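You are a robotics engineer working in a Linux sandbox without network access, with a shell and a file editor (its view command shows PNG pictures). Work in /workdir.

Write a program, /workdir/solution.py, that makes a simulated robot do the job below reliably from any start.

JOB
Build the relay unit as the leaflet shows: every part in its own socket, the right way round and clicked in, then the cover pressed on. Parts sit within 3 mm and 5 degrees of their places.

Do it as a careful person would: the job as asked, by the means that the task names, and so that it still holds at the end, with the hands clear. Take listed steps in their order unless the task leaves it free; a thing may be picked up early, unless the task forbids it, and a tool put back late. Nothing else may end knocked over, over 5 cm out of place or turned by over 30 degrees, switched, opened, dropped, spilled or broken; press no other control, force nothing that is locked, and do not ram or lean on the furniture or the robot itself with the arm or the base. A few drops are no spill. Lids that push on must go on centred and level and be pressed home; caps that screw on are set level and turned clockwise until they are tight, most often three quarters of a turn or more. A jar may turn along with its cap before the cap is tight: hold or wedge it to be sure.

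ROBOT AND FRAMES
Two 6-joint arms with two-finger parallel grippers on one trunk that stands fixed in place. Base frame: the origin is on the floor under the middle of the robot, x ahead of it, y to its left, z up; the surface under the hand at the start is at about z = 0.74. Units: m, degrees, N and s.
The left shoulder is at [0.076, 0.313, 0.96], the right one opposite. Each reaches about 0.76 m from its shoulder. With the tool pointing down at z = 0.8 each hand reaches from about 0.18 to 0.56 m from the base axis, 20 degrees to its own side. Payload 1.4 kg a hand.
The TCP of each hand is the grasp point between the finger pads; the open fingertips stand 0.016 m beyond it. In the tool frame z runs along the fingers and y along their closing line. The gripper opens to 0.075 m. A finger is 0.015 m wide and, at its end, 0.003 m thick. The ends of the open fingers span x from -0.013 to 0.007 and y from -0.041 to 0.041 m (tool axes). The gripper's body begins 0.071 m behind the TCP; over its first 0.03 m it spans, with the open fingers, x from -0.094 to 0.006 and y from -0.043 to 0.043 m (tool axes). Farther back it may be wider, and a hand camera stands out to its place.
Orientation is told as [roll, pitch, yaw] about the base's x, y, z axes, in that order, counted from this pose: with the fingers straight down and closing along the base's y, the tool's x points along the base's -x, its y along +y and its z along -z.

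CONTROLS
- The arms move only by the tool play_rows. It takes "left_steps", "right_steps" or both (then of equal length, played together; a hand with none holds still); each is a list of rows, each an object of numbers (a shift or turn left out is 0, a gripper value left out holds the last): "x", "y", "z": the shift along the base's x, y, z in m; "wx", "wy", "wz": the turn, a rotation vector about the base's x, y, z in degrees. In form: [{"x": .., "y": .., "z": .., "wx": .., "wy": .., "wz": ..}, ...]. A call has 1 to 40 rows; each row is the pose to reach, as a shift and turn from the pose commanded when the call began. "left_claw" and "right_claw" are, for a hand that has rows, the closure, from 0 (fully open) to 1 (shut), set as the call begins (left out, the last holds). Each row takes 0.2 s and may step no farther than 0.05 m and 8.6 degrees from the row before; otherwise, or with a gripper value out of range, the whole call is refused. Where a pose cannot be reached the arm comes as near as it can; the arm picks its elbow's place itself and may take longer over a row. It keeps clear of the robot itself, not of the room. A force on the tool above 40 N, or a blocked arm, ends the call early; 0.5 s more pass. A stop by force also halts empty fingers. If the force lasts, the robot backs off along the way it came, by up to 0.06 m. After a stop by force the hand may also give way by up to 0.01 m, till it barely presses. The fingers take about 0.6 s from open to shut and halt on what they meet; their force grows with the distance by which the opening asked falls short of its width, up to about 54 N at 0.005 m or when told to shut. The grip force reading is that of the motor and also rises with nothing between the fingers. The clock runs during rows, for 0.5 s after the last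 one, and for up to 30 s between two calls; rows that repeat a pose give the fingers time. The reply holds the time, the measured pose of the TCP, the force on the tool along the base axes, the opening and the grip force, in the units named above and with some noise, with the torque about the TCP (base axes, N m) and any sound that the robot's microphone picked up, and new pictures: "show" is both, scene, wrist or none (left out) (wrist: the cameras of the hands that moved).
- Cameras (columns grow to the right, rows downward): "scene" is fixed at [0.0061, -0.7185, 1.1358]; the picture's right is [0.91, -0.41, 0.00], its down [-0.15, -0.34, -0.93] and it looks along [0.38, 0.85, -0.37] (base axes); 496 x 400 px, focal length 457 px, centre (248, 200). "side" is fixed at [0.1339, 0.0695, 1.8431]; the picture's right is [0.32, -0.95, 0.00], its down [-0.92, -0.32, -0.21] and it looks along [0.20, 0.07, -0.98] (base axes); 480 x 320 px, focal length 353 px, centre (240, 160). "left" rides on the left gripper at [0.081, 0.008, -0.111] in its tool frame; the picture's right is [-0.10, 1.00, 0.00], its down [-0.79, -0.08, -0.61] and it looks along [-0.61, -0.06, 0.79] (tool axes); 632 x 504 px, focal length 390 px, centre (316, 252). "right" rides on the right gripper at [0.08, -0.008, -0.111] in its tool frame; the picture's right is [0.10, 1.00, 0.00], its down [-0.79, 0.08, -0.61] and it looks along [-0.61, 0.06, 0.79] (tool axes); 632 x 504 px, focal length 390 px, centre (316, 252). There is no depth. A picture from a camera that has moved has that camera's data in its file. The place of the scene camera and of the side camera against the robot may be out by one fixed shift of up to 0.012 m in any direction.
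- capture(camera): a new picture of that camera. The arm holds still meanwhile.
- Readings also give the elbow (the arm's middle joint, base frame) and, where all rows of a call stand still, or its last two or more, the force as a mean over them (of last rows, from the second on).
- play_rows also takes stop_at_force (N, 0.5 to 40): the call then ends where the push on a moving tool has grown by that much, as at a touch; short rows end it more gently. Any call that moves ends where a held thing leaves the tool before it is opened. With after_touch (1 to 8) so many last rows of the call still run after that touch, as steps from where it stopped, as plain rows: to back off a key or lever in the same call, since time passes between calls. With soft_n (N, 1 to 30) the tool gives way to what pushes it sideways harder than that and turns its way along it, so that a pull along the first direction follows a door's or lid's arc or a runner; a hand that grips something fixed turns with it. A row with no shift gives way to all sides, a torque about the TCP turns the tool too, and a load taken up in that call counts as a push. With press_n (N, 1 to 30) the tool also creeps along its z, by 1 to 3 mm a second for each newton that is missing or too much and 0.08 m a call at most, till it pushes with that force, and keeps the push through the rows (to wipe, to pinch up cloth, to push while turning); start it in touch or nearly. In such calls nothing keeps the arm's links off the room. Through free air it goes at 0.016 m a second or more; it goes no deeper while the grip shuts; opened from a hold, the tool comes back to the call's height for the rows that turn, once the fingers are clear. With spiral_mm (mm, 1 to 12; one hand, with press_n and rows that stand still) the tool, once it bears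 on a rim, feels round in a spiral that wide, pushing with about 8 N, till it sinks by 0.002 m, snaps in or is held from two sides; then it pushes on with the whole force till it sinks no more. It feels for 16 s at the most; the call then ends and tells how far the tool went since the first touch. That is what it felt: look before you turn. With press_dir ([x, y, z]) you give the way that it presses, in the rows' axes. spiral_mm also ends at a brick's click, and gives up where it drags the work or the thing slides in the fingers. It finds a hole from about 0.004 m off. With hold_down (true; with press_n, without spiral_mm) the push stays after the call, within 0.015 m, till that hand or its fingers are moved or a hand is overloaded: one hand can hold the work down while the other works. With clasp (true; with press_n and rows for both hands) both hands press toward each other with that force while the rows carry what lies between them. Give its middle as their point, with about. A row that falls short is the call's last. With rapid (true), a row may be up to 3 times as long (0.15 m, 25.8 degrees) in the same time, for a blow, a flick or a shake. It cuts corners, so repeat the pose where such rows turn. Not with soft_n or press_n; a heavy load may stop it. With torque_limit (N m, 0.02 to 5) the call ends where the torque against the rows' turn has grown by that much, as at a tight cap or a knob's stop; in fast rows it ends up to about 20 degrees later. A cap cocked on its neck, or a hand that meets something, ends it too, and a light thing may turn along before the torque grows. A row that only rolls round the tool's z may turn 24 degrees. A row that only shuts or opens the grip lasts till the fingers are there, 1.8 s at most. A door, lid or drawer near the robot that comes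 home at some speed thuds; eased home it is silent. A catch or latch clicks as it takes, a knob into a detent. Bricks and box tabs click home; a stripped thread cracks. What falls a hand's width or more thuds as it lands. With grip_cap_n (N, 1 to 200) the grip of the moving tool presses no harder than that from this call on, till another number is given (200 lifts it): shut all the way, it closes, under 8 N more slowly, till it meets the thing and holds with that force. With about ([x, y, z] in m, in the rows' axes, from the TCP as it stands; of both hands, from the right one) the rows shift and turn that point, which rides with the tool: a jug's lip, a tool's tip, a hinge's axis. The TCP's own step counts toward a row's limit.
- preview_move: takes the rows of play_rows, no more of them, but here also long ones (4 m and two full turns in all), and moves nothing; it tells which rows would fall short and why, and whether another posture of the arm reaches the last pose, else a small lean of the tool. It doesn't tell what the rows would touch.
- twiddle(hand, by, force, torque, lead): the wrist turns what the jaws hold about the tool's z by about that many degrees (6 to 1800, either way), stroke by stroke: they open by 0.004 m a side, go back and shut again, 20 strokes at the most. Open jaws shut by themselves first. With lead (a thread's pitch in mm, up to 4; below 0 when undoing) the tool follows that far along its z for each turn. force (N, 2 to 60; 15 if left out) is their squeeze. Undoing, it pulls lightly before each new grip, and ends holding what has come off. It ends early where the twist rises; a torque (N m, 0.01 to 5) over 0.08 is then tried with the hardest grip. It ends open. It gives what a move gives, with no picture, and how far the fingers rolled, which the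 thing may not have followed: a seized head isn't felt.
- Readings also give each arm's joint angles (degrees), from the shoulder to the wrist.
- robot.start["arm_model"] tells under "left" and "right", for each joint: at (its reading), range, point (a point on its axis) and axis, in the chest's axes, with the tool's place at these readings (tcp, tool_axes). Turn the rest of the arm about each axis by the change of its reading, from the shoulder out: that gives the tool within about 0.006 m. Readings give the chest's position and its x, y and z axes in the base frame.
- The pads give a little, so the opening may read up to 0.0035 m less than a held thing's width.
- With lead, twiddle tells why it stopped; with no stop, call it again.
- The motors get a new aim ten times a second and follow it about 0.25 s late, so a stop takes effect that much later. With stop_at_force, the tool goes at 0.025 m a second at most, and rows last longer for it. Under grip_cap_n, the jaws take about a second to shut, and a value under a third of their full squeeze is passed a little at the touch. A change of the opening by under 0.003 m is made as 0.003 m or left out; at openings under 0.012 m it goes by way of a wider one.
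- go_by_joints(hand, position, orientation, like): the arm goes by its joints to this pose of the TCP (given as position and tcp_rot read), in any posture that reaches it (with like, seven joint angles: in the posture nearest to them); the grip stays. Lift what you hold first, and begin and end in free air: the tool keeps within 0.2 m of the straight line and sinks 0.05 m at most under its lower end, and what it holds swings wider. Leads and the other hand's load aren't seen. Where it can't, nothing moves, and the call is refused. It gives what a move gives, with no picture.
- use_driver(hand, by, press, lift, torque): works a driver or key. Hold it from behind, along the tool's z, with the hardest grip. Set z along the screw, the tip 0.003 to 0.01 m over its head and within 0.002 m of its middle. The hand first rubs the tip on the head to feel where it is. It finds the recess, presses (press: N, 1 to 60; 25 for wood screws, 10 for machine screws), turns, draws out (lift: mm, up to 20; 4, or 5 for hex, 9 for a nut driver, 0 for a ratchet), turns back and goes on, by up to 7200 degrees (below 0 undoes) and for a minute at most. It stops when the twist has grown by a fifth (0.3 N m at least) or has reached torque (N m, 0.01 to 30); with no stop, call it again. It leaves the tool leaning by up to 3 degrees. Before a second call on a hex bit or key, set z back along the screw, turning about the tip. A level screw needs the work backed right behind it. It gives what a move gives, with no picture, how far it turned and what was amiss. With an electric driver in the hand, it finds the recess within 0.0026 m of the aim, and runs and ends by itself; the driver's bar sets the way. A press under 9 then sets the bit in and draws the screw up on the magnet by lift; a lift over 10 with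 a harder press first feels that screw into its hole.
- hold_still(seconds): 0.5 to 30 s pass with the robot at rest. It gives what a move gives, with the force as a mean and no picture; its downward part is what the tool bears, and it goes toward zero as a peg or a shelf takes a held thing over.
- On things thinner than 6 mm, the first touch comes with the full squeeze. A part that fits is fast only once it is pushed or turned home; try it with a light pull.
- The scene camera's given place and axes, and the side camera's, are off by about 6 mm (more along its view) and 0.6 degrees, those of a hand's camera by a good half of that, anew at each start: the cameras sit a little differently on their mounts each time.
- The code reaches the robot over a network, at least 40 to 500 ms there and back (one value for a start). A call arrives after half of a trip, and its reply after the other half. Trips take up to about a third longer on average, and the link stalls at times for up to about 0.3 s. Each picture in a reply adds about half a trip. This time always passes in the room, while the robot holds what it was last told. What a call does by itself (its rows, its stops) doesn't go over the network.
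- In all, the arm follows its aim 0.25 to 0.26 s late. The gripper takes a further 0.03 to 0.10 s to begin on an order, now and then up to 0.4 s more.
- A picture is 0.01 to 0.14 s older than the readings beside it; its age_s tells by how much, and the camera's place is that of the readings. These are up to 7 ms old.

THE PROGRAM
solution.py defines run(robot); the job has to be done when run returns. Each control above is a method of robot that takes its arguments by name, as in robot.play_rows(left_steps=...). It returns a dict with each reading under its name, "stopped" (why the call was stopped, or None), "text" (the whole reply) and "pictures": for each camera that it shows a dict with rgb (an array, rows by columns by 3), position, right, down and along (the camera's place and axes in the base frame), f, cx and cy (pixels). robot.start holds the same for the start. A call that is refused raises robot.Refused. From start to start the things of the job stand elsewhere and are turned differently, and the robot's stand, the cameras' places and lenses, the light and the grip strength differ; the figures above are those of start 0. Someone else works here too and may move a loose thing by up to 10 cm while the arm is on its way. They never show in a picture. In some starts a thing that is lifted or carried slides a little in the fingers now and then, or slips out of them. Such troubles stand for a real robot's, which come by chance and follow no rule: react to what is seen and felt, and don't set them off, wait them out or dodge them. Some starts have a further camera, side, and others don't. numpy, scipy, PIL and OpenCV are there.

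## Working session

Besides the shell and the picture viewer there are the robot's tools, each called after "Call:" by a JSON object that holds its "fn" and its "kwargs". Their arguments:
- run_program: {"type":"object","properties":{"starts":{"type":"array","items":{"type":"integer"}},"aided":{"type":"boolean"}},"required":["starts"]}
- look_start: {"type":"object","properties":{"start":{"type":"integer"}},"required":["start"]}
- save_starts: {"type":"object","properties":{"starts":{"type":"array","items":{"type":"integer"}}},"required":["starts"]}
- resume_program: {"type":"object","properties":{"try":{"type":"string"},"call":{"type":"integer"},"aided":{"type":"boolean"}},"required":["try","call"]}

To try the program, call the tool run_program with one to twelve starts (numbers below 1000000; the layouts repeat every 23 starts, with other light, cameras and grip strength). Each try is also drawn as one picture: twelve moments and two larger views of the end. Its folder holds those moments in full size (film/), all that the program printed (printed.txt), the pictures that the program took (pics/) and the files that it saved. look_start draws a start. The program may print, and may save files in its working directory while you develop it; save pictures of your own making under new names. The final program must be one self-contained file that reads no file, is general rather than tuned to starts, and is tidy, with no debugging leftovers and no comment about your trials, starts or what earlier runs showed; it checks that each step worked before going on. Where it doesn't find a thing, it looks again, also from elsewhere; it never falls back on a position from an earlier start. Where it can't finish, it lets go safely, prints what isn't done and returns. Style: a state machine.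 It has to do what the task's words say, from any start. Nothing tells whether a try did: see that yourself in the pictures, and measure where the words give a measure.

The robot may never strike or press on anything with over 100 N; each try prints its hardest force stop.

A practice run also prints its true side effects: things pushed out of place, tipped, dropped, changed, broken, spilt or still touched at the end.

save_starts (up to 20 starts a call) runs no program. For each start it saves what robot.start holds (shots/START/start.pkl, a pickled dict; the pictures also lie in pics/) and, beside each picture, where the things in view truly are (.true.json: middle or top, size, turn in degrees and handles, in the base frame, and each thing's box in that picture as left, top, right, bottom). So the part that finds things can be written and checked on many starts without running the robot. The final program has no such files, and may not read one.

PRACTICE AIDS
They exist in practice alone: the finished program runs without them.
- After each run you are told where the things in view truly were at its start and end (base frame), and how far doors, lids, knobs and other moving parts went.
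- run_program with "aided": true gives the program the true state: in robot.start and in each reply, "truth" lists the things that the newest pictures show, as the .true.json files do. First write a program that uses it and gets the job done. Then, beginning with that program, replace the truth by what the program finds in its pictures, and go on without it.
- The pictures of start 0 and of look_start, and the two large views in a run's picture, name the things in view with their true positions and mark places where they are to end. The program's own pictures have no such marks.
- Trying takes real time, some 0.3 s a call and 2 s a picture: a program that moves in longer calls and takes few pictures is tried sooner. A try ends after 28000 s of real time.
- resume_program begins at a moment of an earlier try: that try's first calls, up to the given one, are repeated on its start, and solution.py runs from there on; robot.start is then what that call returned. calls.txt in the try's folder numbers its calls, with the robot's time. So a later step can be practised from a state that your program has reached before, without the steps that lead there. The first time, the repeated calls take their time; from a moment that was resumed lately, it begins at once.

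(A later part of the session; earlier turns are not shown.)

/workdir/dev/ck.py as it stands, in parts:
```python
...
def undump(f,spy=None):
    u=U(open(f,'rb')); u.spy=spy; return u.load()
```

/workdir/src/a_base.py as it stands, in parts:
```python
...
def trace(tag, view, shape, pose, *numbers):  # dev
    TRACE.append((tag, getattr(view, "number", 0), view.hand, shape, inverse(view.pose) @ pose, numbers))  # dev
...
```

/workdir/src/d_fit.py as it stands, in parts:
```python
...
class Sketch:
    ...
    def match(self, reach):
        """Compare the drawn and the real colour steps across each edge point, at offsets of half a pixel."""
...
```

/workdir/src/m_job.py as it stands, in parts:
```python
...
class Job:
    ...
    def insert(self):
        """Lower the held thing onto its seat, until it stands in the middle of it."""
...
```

```bash
cd /workdir; cat src/c_models.py; cat dev/devrun.py; cat dev/st.py; cat dev/ld.py
```

```text
from b_shape import *

# ----------------------------------------------------------------------------- the things of the job

PAINT = {
    "black": (45, 45, 48), "finger": (62, 62, 64), "floor": (130, 130, 138), "post": (135, 135, 143),
    "wall": (92, 92, 102), "frame": (62, 62, 68), "plate": (185, 185, 185), "screw": (105, 105, 108),
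    "key": (205, 190, 70), "tray": (80, 80, 95), "pocket": (70, 70, 82), "pcb": (55, 125, 75), "navy": (65, 80, 160),
    "white": (225, 225, 228), "metal": (175, 180, 185), "fin": (190, 192, 195), "shade": (75, 78, 82),
    "green": (75, 175, 100), "blue": (65, 125, 210), "orange": (215, 130, 55), "red": (205, 60, 60),
    "yellow": (215, 195, 65), "gold": (205, 185, 120), "paper": (225, 225, 222),
}
COLUMNS = (-72.0, -41.0, 41.0, 72.0)
FUSE_COLOURS = ("red", "yellow", "blue", "green")
RELAY_COLOURS = ("orange", "blue", "blue", "orange")
RESTING = [np.eye(4), spin(0, 180), spin(0, 90), spin(1, 90), spin(0, -90), spin(1, -90)]

# Cross-sections of a finger from its tip back: z, front x, back x, inner y, outer y (tool frame, y from the pad).
FINGER = np.array([
    (16.0, 6.5, -3.4, 0.5, 1.3), (14.5, 7.5, -4.3, 0.3, 2.7), (7.8, 8.2, -10.1, 0.3, 3.5), (-2.4, 8.1, -19.2, 0.3, 5.4),
    (-12.5, 8.1, -28.3, 1.0, 7.2), (-24.7, 8.2, -39.4, 1.7, 12.1), (-36.9, 8.0, -52.1, 2.2, 17.4),
    (-49.1, 7.8, -69.4, 2.2, 22.7), (-57.3, 8.6, -86.6, 3.0, 24.5), (-63.3, 8.0, -93.4, 3.0, 23.5)])
OPEN = 75.0


@functools.lru_cache(maxsize=64)
def fingers_shape(opening):
    shape = Shape()
    for side in (-1, 1):
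        shape.loft([(rect(front - back, outer - inner, (front + back) / 2, side * (opening + inner + outer) / 2), z)
                    for z, front, back, inner, outer in FINGER[::-1]], "finger")
    return shape.done(shaded=False)


def palm_shape():
    shape = Shape()
    shape.prism(rect(102, 130, -41), -93, -59, "finger")
    return shape.done(shaded=False)


def nest_shape():
    """The housing in its nest; the origin is under its middle, and its key is at +x +y."""
    shape, plate = Shape(), rect(239.8, 169.9)
    shape.loft([(grow(plate, -1.9), 0), (plate, 1.9), (plate, 8.1), (grow(plate, -1.9), 10)], "plate")
    for x, y in itertools.product((-112.1, 112.1), (-77.1, 77.1)):
        shape.prism(disc(4.2, x, y), 10, 11.2, "screw")
    frame_out, gap, wall, bore = rect(208.8, 138.7), rect(196.6, 126.5), rect(192.0, 122.1), rect(184.5, 114.5)
    shape.loft([(frame_out, 10), (frame_out, 18.9), (gap, 18.9), (gap, 10)], "frame", caps=False)
    shape.patch(gap, 10, "black")
    shape.loft([(wall, 10), (wall, 30), (grow(bore, 1.9), 30), (bore, 27.7), (bore, 14.4)], "wall", caps=False)
    shape.patch(bore, 14.4, "floor")
    for x, y in itertools.product((-70, 0, 70), (-44, 44)):
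        shape.prism(disc(5.1, x, y), 14.4, 21.1, "post")
    foot, top = (np.array([(x, y - cut), (x, y), (x - cut, y)]) for x, y, cut in ((92.2, 57.2, 13.9), (92.7, 57.7, 11.6)))
    shape.loft([(foot, 14.4), (foot, 27.2), (top, 30.05)], "key")
    return shape.done()


def board_shape():
    """The board; the origin is in the middle of the sheet's top face, and its cut corner is at +x +y."""
    shape = Shape()
    shape.prism(rect(184, 114, cut=14.7), -1.9, 0, "pcb")
    black = [(rect(29.4, 5.4, 0, 32), 6.2, 1.8, 0.6), (rect(17.4, 5.4, -4, 46), 6.2, 1.8, 0.6)]
    for x, colour in zip(COLUMNS, FUSE_COLOURS):
        black += [(rect(14.2, 30, x, 0, 3.9), 8.1, 1.6, 0.5), (rect(15.5, 2.4, x, 39), 7.1, 2.0, 0.8)]
        shape.patch(rect(18.4, 4.8, x, 30.2), 0, colour)
        shape.socket(rect(16.1, 9, x, -41, 2.8), 0, 7.05, 2.0, 1.0, "green")
    for bore, high, wall, lead in black:
        shape.socket(bore, 0, high, wall, lead, "black")
        shape.patch(bore, 0, "frame")
    shape.block(27.9, 23.9, -1.3, 23.9, 1.3, "navy")
    shape.patch(rect(18.4, 14.4), 23.9, "white")
    for x in (-11.5, 11.5):
        shape.socket(disc(2.4, x, -41), 0, 5.3, 2.4, 0.7, "white")
        shape.patch(disc(2.4, x, -41), 0, "metal")
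    shape.prism(rect(10, 11.8, 0, -41), 0, 5, "black")
    return shape.done()


def tray_shape(width, pockets=(), ribs=()):
    shape = Shape()
    shape.block(width, 130.4, 0, 8, 1.7, "tray")
    for bore in pockets:
        shape.socket(bore, 8, 11.5, 2, 0.5, "pocket")
    for x in ribs:
        shape.prism(rect(10, 110, x), 8, 16, "pocket")
    return shape.done()


def cover_shape():
    """The two dark grip strips, which are all that shows clearly of the cover; the origin is under its middle."""
    shape = Shape()
    shape.prism(rect(100, 0.5, 0, -22.6), 35.8, 44.3, "frame")
    shape.prism(rect(100, 0.5, 0, 22.6), 35.8, 44.3, "finger")
    return shape.done(shaded=False)


# A small part has its origin under the middle of its plug, and the board's axes when it is in its socket.
def relay_shape(colour):
    shape = Shape()
    shape.prism(rect(12.35, 28.35, cut=3.6), 0, 8.3, "black")
    shape.block(13, 29, 7.3, 30.4, 1.0, colour)
    shape.prism(rect(8.75, 6.85, 0, -9), 30.4, 31.75, "white")
    shape.patch(rect(4.8, 8.8, 0, 3), 30.4, "black")
    for side, y in itertools.product((-1, 1), (-8.95, 1.0, 7.95)):
        shape.patch(rect(6.3, 3.4, -side * 3.55, y), 6.18, "metal", spin(1, 90 * side))
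    return shape.done()


def fuse_shape(colour):
    shape = Shape()
    shape.prism(rect(17.9, 3.9), 6.6, 17.2, colour)
    shape.prism(rect(19, 4.5), 17.2, 19, colour)
    for x in (-4.72, 4.72):
        shape.prism(rect(5.25, 0.4, x), 0, 6.6, "metal")
    return shape.done()


def block_shape():
    shape = Shape()
    shape.prism(rect(15.25, 8.15, 0, 1.05, 2.5), 0, 6.4, "green")
    shape.block(16, 14, 6.4, 19, 0.55, "green")
    for x in (-5.1, 0, 5.1):
        shape.patch(disc(2.25, x, 2.65), 19, "metal")
        shape.patch(disc(0.9, x, 2.65), 19.03, "black")
        shape.patch(rect(4.4, 3.5, x, -4.55), 19, "white")
        shape.patch(rect(3.85, 5.2, x, 11.5), 7, "black", spin(0, 90))
    return shape.done()


def sink_shape():
    shape = Shape()
    shape.prism(rect(32, 20), 4.2, 7.2, "fin")
    for x in (-11.65, 11.65):
        shape.prism(disc(2.25, x), 0, 4.2, "fin")
    for i in range(-4, 5):
        shape.prism(rect(1.55, 20, 3.84 * i), 7.2, 20.1, "fin")
        shape.paints[-6] = "shade" if i > -4 else "fin"
        if i < 4:
            shape.paints[-4] = "shade"
            shape.patch(rect(2.3, 20, 3.84 * i + 1.92), 7.2, "shade")
    return shape.done()


def radio_shape():
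    shape = Shape()
    shape.prism(rect(27.8, 3.9, 0, -7), 0, 5, "black")
    shape.prism(rect(15.85, 3.9, -4, 7), 0, 5, "black")
    shape.prism(rect(36, 22), 5, 6.9, "red")
    shape.prism(rect(24.5, 19.3, -3.8), 6.9, 14.4, "metal")
    for y in range(-8, 9, 4):
        shape.patch(rect(6.3, 1.7, 13.55, y), 6.9, "gold")
    return shape.done()


class Kind:
    """A sort of thing: what it looks like and the room it takes.

    grips are the (axis, box) pairs across which it can be held, stands the numbers in RESTING of the ways in which it
    can be set down. depth is how high over its seat it stands on the rim, catch how high when it has found the way in.
    """

    def __init__(self, name, shape, solids, grips=(), colour=None, stands=(0,), depth=0.0, catch=0.0, symmetric=False):
        self.name, self.shape, self.solids, self.grips, self.colour = name, shape, solids, grips, colour
        self.stands, self.depth, self.catch = stands, depth, catch
        self.twins = [np.eye(4), spin(2, 180)][:1 + symmetric]
        self.radius = np.linalg.norm(shape.high - shape.low) / 2
        self.small = self.radius < 30
        self.skin = np.concatenate([solid.skin(6 if self.small else 14) for solid in solids])

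    def joined(self, other, place):
        """The kind of this thing with another one fitted to it."""
        shape = Shape().add(self.shape).add(other.shape, place).done()
        return Kind("unit", shape, self.solids + [solid.at(place) for solid in other.solids])


def tray_kind(name, width, pockets=(), ribs=()):
    solids = [box(width, 130.4, 0, 8)] + [box(10, 110, 8, 16, x) for x in ribs]
    solids += [box(*np.ptp(bore, axis=0) + 4, 8, 11.5, *(bore.min(0) + bore.max(0)) / 2) for bore in pockets]
    return Kind(name, tray_shape(width, pockets, ribs), solids)


def relay_kind(colour):
    whole, body = box(13, 29, 0, 31.5), box(13, 29, 7.3, 30.4)
    return Kind(colour + " relay", relay_shape(colour), [whole], [(0, body), (1, body)], colour, (0, 2, 3, 4, 5), 6.9, 7.0)


def fuse_kind(colour):
    body = box(19, 4.5, 6.6, 19)
    return Kind(colour + " fuse", fuse_shape(colour), [body, box(14.7, 0.8, 0, 6.6)], [(0, body), (1, body)], colour,
                (2, 4), 6.4, 1.4, True)


def block_kind():
    body = box(16, 14, 6.4, 19)
    return Kind("terminal block", block_shape(), [body, box(15.25, 8.15, 0, 6.4, 0, 1.05)], [(0, body), (1, body)], "green",
                range(6), 5.9, 0.3)


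def sink_kind():
    body = box(32, 20, 4, 20)
    return Kind("heat sink", sink_shape(), [body, box(27.2, 4.2, 0, 4)], [(0, body), (1, body)], "fin", range(1, 6), 4.1, 0.0, True)


def radio_kind():
    can, sheet, pins = box(24.5, 19.3, 6.9, 14.4, -3.8), box(36, 22, 5, 6.9), box(27.8, 17.9, 0, 5)
    grips = [(0, can), (1, can), (0, sheet), (1, sheet), (1, box(15.85, 17.9, 0, 5, -4))]
    return Kind("radio module", radio_shape(), [can, sheet, pins], grips, "red", (0, 1), 8.0, 2.0)


def board_kind():
    handle = box(27.9, 23.9, 0, 23.9)
    solids = [box(184, 114, -1.9, 0), handle, box(33, 12, 0, 5.3, 0, -41), box(33, 23, 0, 6.2, 0, 39)]
    for x in COLUMNS:
        solids += [box(17.4, 33.2, 0, 8.1, x), box(19.5, 6.4, 0, 7.1, x, 39), box(20.1, 13, 0, 7.1, x, -41)]
    return Kind("board", board_shape(), solids, [(0, handle), (1, handle)], depth=9.0)


PALM = palm_shape()
NEST = Kind("nest", nest_shape(), [box(239.8, 169.9, 0, 10), box(208.8, 138.7, 10, 19)]
            + fence((192, 122.1), (184.5, 114.5), 19, 30))
TRAY_COLUMNS = (-72, -24, 24, 72)
LEFT_TRAY = tray_kind("left tray", 210.4, [rect(14.2, 30, x, -28, 3.9) for x in TRAY_COLUMNS] + [
    rect(29.4, 5.4, -45, 29), rect(17.4, 5.4, -49, 43), disc(2.4, 33.5, 36), disc(2.4, 56.5, 36)])
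RIGHT_TRAY = tray_kind("right tray", 210.4, [rect(15.5, 2.4, x, -31) for x in TRAY_COLUMNS]
                       + [rect(16.1, 9, x, 30, 2.8) for x in TRAY_COLUMNS])
REST = tray_kind("rest", 200.4, ribs=(-62, 62))
RELAYS = {colour: relay_kind(colour) for colour in ("orange", "blue")}
FUSES = {colour: fuse_kind(colour) for colour in FUSE_COLOURS}
BLOCK, SINK, RADIO, BOARD = block_kind(), sink_kind(), radio_kind(), board_kind()
COVER = Kind("cover", cover_shape(), [box(198, 128, 0, 28), box(191, 45.6, 28, 46)], [(1, box(100, 45.6, 30, 46))],
             depth=6.0, catch=2.6, symmetric=True)
SMALL_KINDS = [*RELAYS.values(), *FUSES.values(), BLOCK, SINK, RADIO]


def leaflet_kind():
    foot, top = rect(424, 200, 0, 100), rect(424, 47, 0, 176.5)
    shape = Shape()
    shape.loft([(foot, 0), (top, 272)], "paper")
    return Kind("leaflet", shape.done(), [taper(grow(foot, 9), 0, grow(top, 9), 280)])


LEAFLET = leaflet_kind()
"dev runner with checkpoints"
import sys; sys.path.insert(0,'/workdir/src'); sys.path.insert(0,'/workdir/dev')
from m_job import *
import ck,time,traceback,a_base,collections
np.set_printoptions(precision=1,suppress=True,linewidth=170)
def run(robot,resume=None,until=None,hook=None,patient=True,limit=2500):
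    spy=ck.Spy(robot); t0=time.time(); troubles=[]
    if resume:
        job,name,spy.n=ck.undump(resume,spy); state=getattr(job,name)
    else: job=Job(spy); state=job.survey
    def log(*a): print(*a,file=open('log.txt','a'))
    try:
        if hook: state=hook(job) or state
        while state and spy.n<limit and job.patience>-20:
            ck.dump((job,state.__name__,spy.n),f'ck/{spy.n}_{state.__name__}.pkl')
            if until and until(job,state.__name__): break
            spy.tag=state.__name__; job.patience-=1
            log(f'[{spy.n}] {time.time()-t0:.0f}s',state.__name__,job.step.kind.name if job.steps else '')
            try: state=state()
            except (Trouble,ValueError) as trouble:
                log('TROUBLE',spy.n,spy.tag,trouble); troubles.append(spy.n)
                if isinstance(trouble,ValueError): log(traceback.format_exc())
                if not patient or len(troubles)>25: break
                state=job.recover
    except Exception: log(traceback.format_exc()); print(traceback.format_exc()[-300:])
    finally:
        ck.dump((a_base.TRACE,spy.log),'trace.pkl'); print('calls',spy.n,'troubles',len(troubles),'left',len(job.steps),'%.0fs'%(time.time()-t0))
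"st.py RUN : compact story"
import sys,glob,re
for d in sorted(glob.glob(f'/workdir/runs/{sys.argv[1]}*')):
    out=[];last=None;kind=None
    for l in open(d+'/log.txt'):
        m=re.match(r'\[(\d+)\] \d+s (\w+) ?(.*)',l)
        if m:
            if m[2] in('choose','recover','hold','survey'): continue
            if m[3]!=kind: out.append('\n '+m[3]+':'); kind=m[3]
            out.append(f'{m[2][:4]}{m[1]}')
        elif l.startswith('TROUBLE'): out.append('!'+re.sub(r'\b(the|a|as they should|be)\b ?','',' '.join(l.split()[3:]))[:44].replace(kind or '#','~').strip()+'!')
        elif l.startswith('Traceback'): out.append('CRASH')
    o2=[]
    for x in out:
        k=re.sub(r'\d','',x)
        if x[0]=='!' and [re.sub(r'\d','',y) for y in o2[-3:-1]]==[re.sub(r'\d','',o2[-1]),k]: o2.pop(); continue
        o2.append(x)
    s=' '.join(o2[:int(sys.argv[3]) if len(sys.argv)>3 else 999]); s='\n'.join(x[:int(sys.argv[2]) if len(sys.argv)>2 else 330] for x in s.split('\n'))
    print(d.split('/')[-1],s)
"load a checkpoint offline"
import sys,glob,time; sys.path.insert(0,'/workdir/dev'); import ck
from m_job import *
np.set_printoptions(precision=1,suppress=True,linewidth=170)
def ckfile(run,n):
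    d=sorted(glob.glob(f'/workdir/runs/{run}*'))[0]; return glob.glob(f'{d}/ck/{n}_*.pkl')
def load(run,n,state=''):
    f=[f for f in ckfile(run,n) if state in f.split('/')[-1]][0]; return ck.undump(f)[0]
def why(job,arm,goal):
    rig=job.rig; other=rig.other(arm); solids=rig.solids(arm)+[STRAY_THINGS]; start=arm.tool
    print('start',start[:3,3],arm.joints(start),'goal',goal[:3,3],arm.joints(goal),'other',other.tool[:3,3])
    for c in arm.courses(start,goal)[:5]:
        p=c(np.linspace(0,1,13)); j=arm.joints(p)
        print(' room',arm.room(p,arm.opening,solids,30),'load',arm.load_room(p,solids,30).min(),'oth',arm.room_to(other,p).min(),'lim',((j>LOW_LIMIT-2)&(j<HIGH_LIMIT+2)).all(0)*1)
```

```bash
cd /workdir; python dev/st.py 032_start3 500; cat dev/sl.sh; dev/sl.sh 032_start3 430 640 'close in|meet' 150 | head -120
```

```text
032_start3 
 board: insp32 pick34 inse43 push54 rele56 
 orange relay: insp60 pick64 set_73 insp79 pick82 hand91 inse111 push119 rele123 
 blue relay: insp126 pick130 set_143 insp149 pick152 hand161 inse181 push191 rele194 insp197 pick199 hand210 inse233 push248 rele251 
 orange relay: insp254 pick257 hand270 inse293 push308 rele311 
 red fuse: insp314 pick322 !fingers did not close on ~! insp335 pick340 set_351 insp357 pick363 hand377 inse400 push410 rele412 
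 yellow fuse: insp415 pick420 hand433 inse452 push466 inse474 push484 !~ did not go in! inse493 push502 inse510 push522 !~ did not go in! inse531 push540 inse548 push558 !~ did not go in! put_566 sear570 insp572 pick575 inse588 push597 inse605 push613 !~ did not go in! inse622 push629 rele634 
 blue fuse: insp637 pick642 hand651 inse670 push676 rele679 
 green fuse: insp682 pick688 drag688 insp698 pick703 !fingers did not close on ~! insp718 pick722 drag722 insp733 pick737 hand750 put_785 sear789 insp794 pick801 put_817 sear821 insp823 pick828 hand842 inse868 push876 rele879 
 terminal block: insp882 pick887 hand898 inse917 push925 rele928 insp931 pick934 hand946 inse969 push977 rele980 insp983 pick989 hand1004 !fingers did not close on ~! put_1089 insp1094 pick1100 hand1114 inse1137 push1153 rele1156 sear1159 insp1206 pick1214 hand1229 inse1252 push1262 inse1267 push1291 !~ did not go in! set_1297 insp1304 pick1308 inse1320 push1335 inse1340 push1352 !~ did not go in! set_1358 insp1364 pick1366 inse1376 push1386 inse1391 push1399 !~ did not go in! put_1404 sear1408 
 heat sink: insp1435 insp1445 insp1454 sear1463 insp1465 pick1467 inse1478 push1488 rele1491 
 radio module: sear1494 insp1534 pick1538 inse1547 push1557 rele1560 
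 cover: insp1563 pick1566 inse1578 push1586 rele1591 
 : fini1594
#!/bin/bash
# sl.sh RUN from to [grep -v pattern]
awk -v a=$2 -v b=$3 '/^\[[0-9]+\]/{n=substr($1,2)+0} n>=a&&n<b' /workdir/runs/$1/log.txt | grep -v "${4:-zzzz}" | sed 's/  */ /g; s/\[ /[/g' | cut -c1-${5:-130}
[432] 333s hold yellow fuse
 held 0.63 [0.8 -0.1 -0.4 -0. 2.8 0.1]
 plan right hand over 4.18
[433] 334s hand_over yellow fuse
 meet l False 444 0.70 [-0.7 1.7 0.8]
 meet r False 73 0.58 [1.5 0.4 -3.8]
 meet r True 155 0.80 [-0. 0.2 1.4]
 meet l True 39 0.90 [-0.9 -0.1 -1.5]
 meet l False 461 0.69 [-0.2 -1.3 2. ]
 meet r False 120 0.48 [1.2 0. -3.5]
 meet r True 155 0.81 [-0. -0.2 2. ]
 meet l True 48 0.89 [-0.4 0.1 -2. ]
 close in 22 [-0.7 -0.8 -3. ] 2.00 0.52
 meet l False 449 0.69 [-0.1 -0.6 2.1]
 meet r False 136 0.52 [1.5 1. -3.9]
 meet r True 155 0.81 [-0. -0.2 2. ]
 meet l True 44 0.90 [-0.4 -0.1 -1.5]
 close in 22 [0.3 -0.4 0.1] 0.44 0.66
 meet l False 361 0.72 [-0.1 -0.5 2.8]
 meet r False 182 0.63 [0.8 1.2 -3. ]
 meet r True 153 0.74 [-0. -0.2 2.1]
 meet l True 59 0.79 [-0.6 -0.7 0.9]
 close in 0 [-0.2 -1.4 -1.3] 0.40 0.56
 gripped 3.80 of 4.50 off [-0.4 -0.3 -1.9 -0.4 -0.1 0.4]
[451] 346s hold yellow fuse
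 held 0.74 [2.3 -0. 0.1 0.1 -5.7 0.1]
 plan left insert 8.22
[452] 346s insert yellow fuse
 held 0.73 [1.8 -0.1 1.2 0.2 -6.2 -0.1]
 thing unit 0.82 [-1.3 -0.6 3. -0.1 -0.2 -0.3]
 held 0.73 [0.6 0. 0.1 -0.1 -2.2 -0.1]
 thing unit 0.83 [-0. 0.5 -0.3 0. -0.1 0.2]
 close in 12.40 [0.5 2. 0. ] 2.10 2.40
 held 0.72 [0.3 0.1 0.1 -0.1 -1.8 0.1]
 thing unit 0.83 [-0.3 0. 0.1 -0.1 0. -0.1]
 close in 12.40 [0.7 -0. -1.6] 0.68 2.03
 held 0.69 [0.3 -0. 0.1 0.1 -0.7 -0.1]
 thing unit 0.82 [0.2 -0.1 -0.1 -0. 0. 0. ]
 close in 12.40 [-1.7 0. -0.4] 1.68 0.66
 held 0.69 [0.1 -0. 0. 0. -0.7 -0. ]
 thing unit 0.82 [-0.1 0.1 -0.1 0.1 -0. -0. ]
 close in 12.40 [0.7 -0.8 0.7] 1.05 0.74
 held 0.67 [0. 0. 0.1 -0.1 -0.4 0.1]
 thing unit 0.82 [-0.1 -0.1 0. -0.1 0. -0. ]
 close in 12.40 [0.2 -0.1 0. ] 0.17 0.50
 held 0.63 [-0. -0.1 -0.1 0.1 0.6 -0.3]
 thing unit 0.81 [-0.2 0.4 -0.2 0.1 0.1 -0. ]
 lowered [-0.8 -0. 3.3 0. 0.5 -0.4] 0.77 [1.7 -1.6 1.1] 0
[466] 358s push yellow fuse
 held 0.64 [-0. -0. -0.1 0. 0.3 -0.1]
 thing unit 0.80 [0.6 -1.7 -1.2 -0.3 0.2 -0.2]
 leant [0.9 0.1 3.2 -1.6 0.1 179.7] [-0.8 0.3 9.4]
 pushed 17 [-0.4 1.1 16.7] 0
 pushed 23 [-1.5 1.8 23.9] 0
 pushed 29 [-1.2 0.7 27.2] 0
[473] 364s hold yellow fuse
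 held 0.70 [-0.4 0.1 0.2 -0.1 2.6 0.2]
 plan left insert 3.02
[474] 365s insert yellow fuse
 held 0.74 [-0.1 0.1 0. -0. -0.3 0.1]
 thing unit 0.82 [1.4 0.3 1.7 0.2 -0.3 0. ]
 held 0.73 [0.1 -0.1 -0.1 0.2 -0.4 -0.2]
 thing unit 0.82 [-0.8 0.2 -0.1 0.1 0.1 -0. ]
 close in 12.40 [-2.6 2.3 -5.1] 3.44 1.07
 held 0.70 [0.1 0.2 0.3 -0.5 -0.5 0.3]
 thing unit 0.82 [-1.1 0.8 -0.1 -0. -0. 0.2]
 close in 12.40 [0.9 1.6 -1.2] 1.88 0.79
 held 0.69 [-0. -0.1 0. 0.1 -0.3 -0.1]
 thing unit 0.82 [0. 0.1 0.2 0.1 -0. -0. ]
 close in 12.40 [0.5 -0.6 0.3] 0.84 0.47
 held 0.64 [0. -0.1 -0.1 0.2 0.3 -0.2]
 thing unit 0.81 [0.5 0.1 -0.6 -0. -0. 0.1]
 lowered [0.3 -0.1 2.9 -0.4 0.2 -0.2] 0.28 [0. -0.7 3. ] 0
[484] 371s push yellow fuse
 held 0.64 [-0. -0. -0.2 0. 0.3 -0. ]
 thing unit 0.80 [0.3 -1.2 -1.2 -0.2 0.2 -0.2]
 leant [-0.1 0.1 2.7 1.3 0.8 -180. ] [1.2 0.8 11.6]
 pushed 17 [0.7 -0.1 17.4] 0
 pushed 23 [-0.1 0.7 23.8] 0
 pushed 29 [1.8 0.7 28.3] 0
TROUBLE 490 push the yellow fuse did not go in
[490] 376s recover yellow fuse
[492] 378s hold yellow fuse
 held 0.78 [0. 0.1 0.7 -0.2 0.6 0.2]
 plan left insert 3.73
[493] 379s insert yellow fuse
 held 0.75 [-0.1 -0.1 -0.2 0.2 0.2 -0.3]
 thing unit 0.83 [4.2 0.6 1.2 0.8 -0.2 -0. ]
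 held 0.72 [-0. 0. -0.2 0. 0.2 0.1]
 thing unit 0.81 [0.2 0.1 -0.1 0.1 0.1 -0.1]
 close in 12.40 [-0.7 0.8 -3.6] 1.05 0.12
 held 0.71 [0. 0. -0.2 -0.1 0.2 0.1]
 thing unit 0.80 [-0.2 -0.4 -0.1 -0.2 -0. 0. ]
 close in 12.40 [0.2 0.6 -1.1] 0.61 0.41
 held 0.65 [-0. 0.1 0. -0.1 0.5 0.1]
 thing unit 0.80 [-0.7 0.7 -0.1 0.1 -0.1 0.2]
 lowered [0.5 -0.3 1.2 -0. 0.8 0.1] 0.52 [-3.8 0.6 2.4] 0
[502] 386s push yellow fuse
 held 0.67 [-0.4 -0. 0.2 0.1 1.1 -0.1]
 thing unit 0.78 [0.1 -0.5 -1.2 -0.1 0.1 -0.1]
 leant [0.3 -0.4 1.5 -0.3 2. 0.1] [-0.6 -1. 9. ]
 pushed 17 [1.6 -0.3 16.5] 0
 pushed 23 [-0.2 0.3 22.6] 0
 pushed 29 [-0.3 0.3 27.5] 0
[509] 391s hold yellow fuse
 held 0.75 [0.4 0. -0.6 -0. -0.9 -0. ]
 plan left insert 4.58
[510] 392s insert yellow fuse
 held 0.77 [0.2 -0.1 -0.2 0.1 -0.1 -0.2]
 thing unit 0.83 [-0.7 0.7 1.6 0.1 0. 0.1]
 held 0.77 [0. 0. -0.2 0.1 -0.3 0. ]
 thing unit 0.81 [0.2 0. -0.3 -0. -0.1 0. ]
 close in 12.40 [-1.7 0.9 -5. ] 1.88 0.54
 held 0.73 [0.1 0.1 -0. -0.2 0.2 0.1]
 thing unit 0.81 [0.3 -0.5 -0.2 -0.1 0. -0.1]
 close in 12.40 [0.2 -1.2 -2.4] 1.26 0.34
 held 0.75 [-0.1 -0. -0.1 0. 0.1 -0.1]
 thing unit 0.80 [0.5 -0. 0.2 0.1 0. -0.1]
 close in 12.40 [-0.6 -1.1 1.1] 1.23 0.45
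 held 0.76 [0.1 -0. -0.1 0. 0. 0. ]
```

```bash
cd /workdir; cat dev/tr.py dev/lg.py; cat dev/ck.py
```

```text
"tr.py RUN n1 n2 ... [tag=..] [z=..] : overlays of traced fits at call numbers"
import sys,glob,json; sys.path.insert(0,'/workdir/dev'); import ck
from k_rig import *
from PIL import Image
def rundir(r): return sorted(glob.glob(f'/workdir/runs/{r}*'))[0]
def picture(run,n,hand):
    d=rundir(run); T,L=ck.undump(d+'/trace.pkl'); caps=[l['n'] for l in L if l['call']=='capture']
    fs=sorted((f for f in glob.glob(d+'/pics/*.png') if not f.split('/')[-1].startswith('000')),key=lambda f:int(f.split('/')[-1].split('_')[0]))
    f=fs[len(fs)-len(caps)+caps.index(n)]; j=json.load(open(f[:-4]+'.json')); return np.array(Image.open(f).convert('RGB')),j
def draw(rgb,j,items,size=400,margin=25,full=False):
    v=View(dict(rgb=rgb,f=j['f'],cx=j['cx'],cy=j['cy']),np.eye(4))
    w=(0,0,*v.size) if full or not items else v.window(items[0][0],items[0][1],margin) or (0,0,*v.size)
    k=max(1,min(6,round(size/max(w[2]-w[0],w[3]-w[1])+.4))); im=cv2.resize(rgb[w[1]:w[3],w[0]:w[2]],None,fx=k,fy=k,interpolation=cv2.INTER_CUBIC)
    for (sh,loc),c in zip(items,[(255,0,255),(255,255,0),(0,255,255)]*3):
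        f=v.draw([(sh,loc)],w,k); g=np.r_[sh.group,-1][f]; e=(g!=np.roll(g,1,0))|(g!=np.roll(g,1,1)); im[e]=(im[e]*.45+np.array(c)*.55)
    s=size/max(im.shape[:2]); im=cv2.resize(im,None,fx=s,fy=s,interpolation=cv2.INTER_AREA); out=np.zeros((size,size,3),np.uint8); out[:im.shape[0],:im.shape[1]]=im; return out
def save(ims,cols):
    ims=ims+[ims[0]*0]*(-len(ims)%cols); Image.fromarray(np.vstack([np.hstack(ims[i:i+cols]) for i in range(0,len(ims),cols)])).save('/workdir/view/a.png')
if __name__=='__main__':
    o=dict(a.split('=') for a in sys.argv[2:] if '=' in a); ns=[int(a) for a in sys.argv[2:] if '=' not in a]; run=sys.argv[1]
    T,L=ck.undump(rundir(run)+'/trace.pkl'); ims=[]; caps=[l['n'] for l in L if l['call']=='capture']
    for n in ns:
        n=max(c for c in caps if c<=n); it=[t for t in T if t[1]==n and o.get('tag','') in t[0]]; rgb,j=picture(run,n,None)
        items=[(t[3],t[4]) for t in it]
        im=draw(rgb,j,items if 'raw' not in o else [],int(o.get('z',400)),int(o.get('m',25)),'full' in o); cv2.putText(im,f'{n} '+' '.join(f'{t[0]} {t[5][-1]:.2f}' for t in it),(3,14),0,.45,(255,0,0),1); ims.append(im)
    save(ims,int(o.get('c',min(3,len(ims)))))
"lg.py RUN a b : calls"
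import sys,glob; sys.path.insert(0,'/workdir/dev'); import ck, numpy as np
T,L=ck.undump(sorted(glob.glob(f"/workdir/runs/{sys.argv[1]}*"))[0]+'/trace.pkl')
for l in L:
    if int(sys.argv[2])<=l['n']<=int(sys.argv[3]) and l['call']!='capture':
        h=[k for k in l['kw'] if k.endswith('steps')][0][:-6]; row,n=l['kw'][h+'_steps']
        print(l['n'],l['tag'],h[0],n,np.round([row[k]*1000 for k in 'xyz'],1),l['kw'].get(h+'_claw',''),np.round(np.array(l[h+'_position'])*1000,1),l[h+'_tcp_rot'],l[h+'_contact_force'],l[h+'_opening'],
          [x[:160] for x in l['text'].split('\n') if x and not x.startswith(('clock','left_','right_','chest','left joints','right joints'))],{k:l[k] for k in l if 'sound' in k or 'hear' in k} or '')
"dev: call logging and checkpoints"
import sys; sys.path.insert(0,'/workdir/src')
import pickle,io,os,time,glob,numpy as np
import c_models as M, b_shape as B
KINDS={k.name:k for k in [M.NEST,M.LEFT_TRAY,M.RIGHT_TRAY,M.REST,M.LEAFLET,M.BOARD,M.COVER]+M.SMALL_KINDS}
class Spy:
    def __init__(s,robot): s.r=robot; s.start=robot.start; s.Refused=robot.Refused; s.n=0; s.log=[]; s.tag=''; s.last=robot.start; s.spent=0
    def __getattr__(s,name):
        def call(**kw):
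            t=time.time(); r=getattr(s.r,name)(**kw); s.n+=1; s.spent+=time.time()-t
            d={k:v for k,v in r.items() if k!='pictures'}; d.update(n=s.n,call=name,kw={k:(v[-1],len(v)) if k.endswith('steps') else v for k,v in kw.items()},tag=s.tag); s.log.append(d)
            if name!='capture': s.last=r
            return r
        return call
    def extra(s,r=None):
        return [l for l in (r or s.last)['text'].split('\n') if l and not l.startswith(('clock','left_','right_','chest','left joints','right joints'))]
class P(pickle.Pickler):
    def persistent_id(s,o):
        if isinstance(o,M.Kind) and o.name in KINDS: return ('kind',o.name)
        if isinstance(o,Spy): return ('spy',)
        if isinstance(o,B.Shape):
            if o is M.PALM: return ('palm',)
            for k in KINDS.values():
                if k.shape is o: return ('shape',k.name)
class U(pickle.Unpickler):
    def persistent_load(s,i): return {'kind':lambda:KINDS[i[1]],'spy':lambda:s.spy,'palm':lambda:M.PALM,'shape':lambda:KINDS[i[1]].shape}[i[0]]()
def dump(o,f):
    os.makedirs(os.path.dirname(f) or '.',exist_ok=True)
    with open(f,'wb') as h: P(h).dump(o)
def undump(f,spy=None):
    u=U(open(f,'rb')); u.spy=spy; return u.load()
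```

```bash
cd /workdir; cat > dev/tt.py <<'E'
"tt.py RUN a b name : truth of things along calls"
import sys,glob; sys.path.insert(0,'/workdir/dev'); import ck, numpy as np
T,L=ck.undump(sorted(glob.glob(f"/workdir/runs/{sys.argv[1]}*"))[0]+'/trace.pkl')
last={}
for l in L:
    if int(sys.argv[2])<=l['n']<=int(sys.argv[3]) and l.get('truth'):
        for t in l['truth']:
            if any(s in t['name'] for s in sys.argv[4:]):
                d={k:v for k,v in t.items() if k in('centre','foot_top_z','yaw','tilt')}
                key=np.r_[np.array(d['centre'])*1000,d.get('yaw',0),d.get('tilt',0)]
                if t['name'] not in last or np.abs(key-last[t['name']]).max()>1.5: print(l['n'],l['tag'],t['name'],*d.values()); last[t['name']]=key
E
python dev/tt.py 032_start3 460 640 yellow board | head -40; python dev/tr.py 032_start3 468 486 504 524 599 631 z=330 tag=held m=40
```

```text
460 insert relay board [0.433, 0.1, 0.775] -90.0 0 [0.762, 0.787]
460 insert yellow fuse [0.473, 0.141, 0.788] 90.0 14 [0.776, 0.799]
461 insert yellow fuse [0.471, 0.141, 0.787] 90.0 15 [0.775, 0.799]
465 insert yellow fuse [0.472, 0.14, 0.779] 90.0 16 [0.767, 0.79]
469 push yellow fuse [0.472, 0.14, 0.778] 90.0 18 [0.766, 0.79]
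472 push yellow fuse [0.472, 0.141, 0.778] 90.0 20 [0.766, 0.79]
473 push yellow fuse [0.469, 0.142, 0.792] 91.0 19 [0.78, 0.804]
475 insert yellow fuse [0.47, 0.141, 0.8] 90.0 15 [0.789, 0.812]
477 insert yellow fuse [0.474, 0.138, 0.793] 90.0 16 [0.781, 0.805]
479 insert yellow fuse [0.471, 0.139, 0.789] 90.0 16 [0.777, 0.801]
481 insert yellow fuse [0.471, 0.141, 0.787] 90.0 16 [0.776, 0.799]
483 insert yellow fuse [0.472, 0.141, 0.778] 90.0 16 [0.767, 0.79]
489 push yellow fuse [0.472, 0.141, 0.777] 91.0 20 [0.765, 0.79]
492 recover yellow fuse [0.469, 0.143, 0.805] 91.0 21 [0.793, 0.817]
494 insert yellow fuse [0.449, 0.134, 0.87] -122.0 12 [0.858, 0.881]
495 insert yellow fuse [0.473, 0.144, 0.802] -90.0 19 [0.79, 0.814]
497 insert yellow fuse [0.473, 0.139, 0.792] -90.0 18 [0.78, 0.804]
499 insert yellow fuse [0.472, 0.139, 0.789] -90.0 18 [0.777, 0.801]
501 insert yellow fuse [0.471, 0.139, 0.777] -90.0 18 [0.765, 0.789]
509 push yellow fuse [0.47, 0.14, 0.79] -90.0 18 [0.778, 0.802]
511 insert yellow fuse [0.471, 0.138, 0.802] -90.0 17 [0.79, 0.814]
513 insert yellow fuse [0.474, 0.139, 0.793] -90.0 17 [0.781, 0.805]
515 insert yellow fuse [0.472, 0.141, 0.79] -90.0 17 [0.779, 0.802]
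517 insert yellow fuse [0.472, 0.141, 0.787] -90.0 17 [0.775, 0.799]
519 insert yellow fuse [0.472, 0.14, 0.789] -90.0 17 [0.777, 0.801]
521 insert yellow fuse [0.472, 0.14, 0.778] -90.0 17 [0.766, 0.79]
527 push yellow fuse [0.472, 0.139, 0.776] -90.0 18 [0.765, 0.788]
530 recover yellow fuse [0.469, 0.14, 0.804] -90.0 18 [0.792, 0.816]
532 insert yellow fuse [0.453, 0.148, 0.861] 116.0 11 [0.85, 0.872]
533 insert yellow fuse [0.472, 0.14, 0.807] 90.0 15 [0.795, 0.819]
535 insert yellow fuse [0.471, 0.143, 0.79] 90.0 17 [0.778, 0.802]
539 insert yellow fuse [0.472, 0.143, 0.777] 90.0 17 [0.766, 0.789]
547 push yellow fuse [0.47, 0.145, 0.79] 89.0 17 [0.778, 0.802]
549 insert yellow fuse [0.471, 0.145, 0.801] 90.0 17 [0.789, 0.813]
551 insert yellow fuse [0.474, 0.146, 0.793] 90.0 16 [0.781, 0.805]
553 insert yellow fuse [0.472, 0.146, 0.789] 90.0 16 [0.777, 0.801]
557 insert yellow fuse [0.472, 0.143, 0.777] 90.0 16 [0.766, 0.789]
563 push yellow fuse [0.472, 0.144, 0.776] 90.0 14 [0.764, 0.787]
566 recover yellow fuse [0.469, 0.143, 0.804] 90.0 13 [0.793, 0.815]
567 put_aside yellow fuse [0.284, 0.095, 0.793] 137.0 4 [0.783, 0.804]
```

View /workdir/view/a.png

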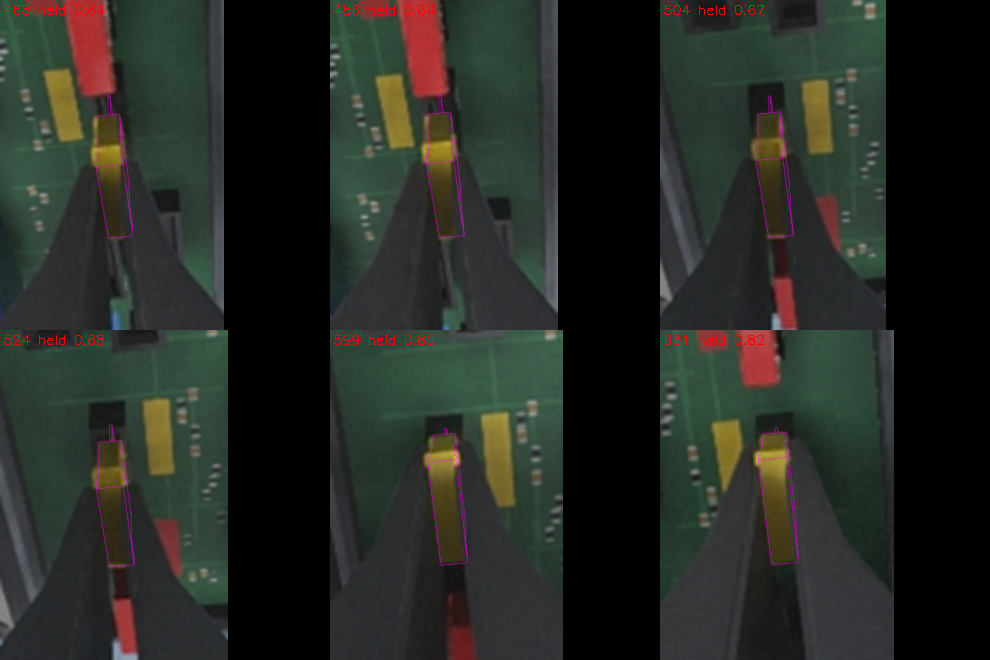

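```bash
cd /workdir; cat > dev/tl.py <<'E'
"tl.py RUN.. : true tilt of the held thing when it is lowered"
import sys,glob,re; sys.path.insert(0,'/workdir/dev'); import ck, numpy as np
for r in sys.argv[1:]:
  for d in sorted(glob.glob(f"/workdir/runs/{r}*")):
    T,L=ck.undump(d+'/trace.pkl'); by={l['n']:l for l in L}; out=[]
    for l in open(d+'/log.txt'):
        m=re.match(r'\[(\d+)\] \d+s push (.*)',l)
        if m and m[2] not in('board','cover'):
            n=int(m[1]); e=by.get(n-2)
            if not e or not e.get('truth'): continue
            h=[k for k in e['kw'] if k.endswith('steps')]
            e2=by[n-1]; h=[k for k in e2['kw'] if k.endswith('steps')][0][:-6]
            p=np.array(e2[h+'_position']); t=min((t for t in e['truth'] if m[2].split()[-1] in t['name'] and 'board' not in t['name']),key=lambda t:np.linalg.norm(np.array(t['centre'])-p)-t['centre'][2],default=None)
            if t: out.append(f"{m[2].split()[-1][:3]}{n}:{t['tilt']}")
    print(d[-10:],' '.join(out))
E
python dev/tl.py 032 031 030 029; python dev/tr.py 032_start3 447 448 452 454 z=480 m=25 c=2
```

```text
032_start0 rel127:0 rel188:1 rel265:1 rel329:1 fus377:3 fus449:3 fus505:4 fus584:4 blo637:3 blo687:3 blo770:1 blo810:1 blo828:1 blo910:0 blo927:2 sin965:1 sin978:1 mod1013:1
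032_start2 rel125:1 rel200:0 rel248:1 rel300:0 fus377:3 fus431:3
032_start3 rel119:1 rel191:0 rel248:0 rel308:0 fus410:4 fus466:16 fus484:16 fus502:18 fus522:17 fus540:17 fus558:16 fus597:6 fus613:6 fus629:6 fus676:4 fus876:4 blo925:3 blo977:0 blo1153:0 blo1262:1 blo1291:2 blo1335:0 blo1352:1 blo1386:2 blo1399:1 blo1430:0 sin1488:1 mod1557:3
032_start7 rel144:1 rel173:0 rel259:1 rel338:0 fus398:2 fus585:6 fus613:5
031_start7 rel539:1
030_start7 
029_start7 
```

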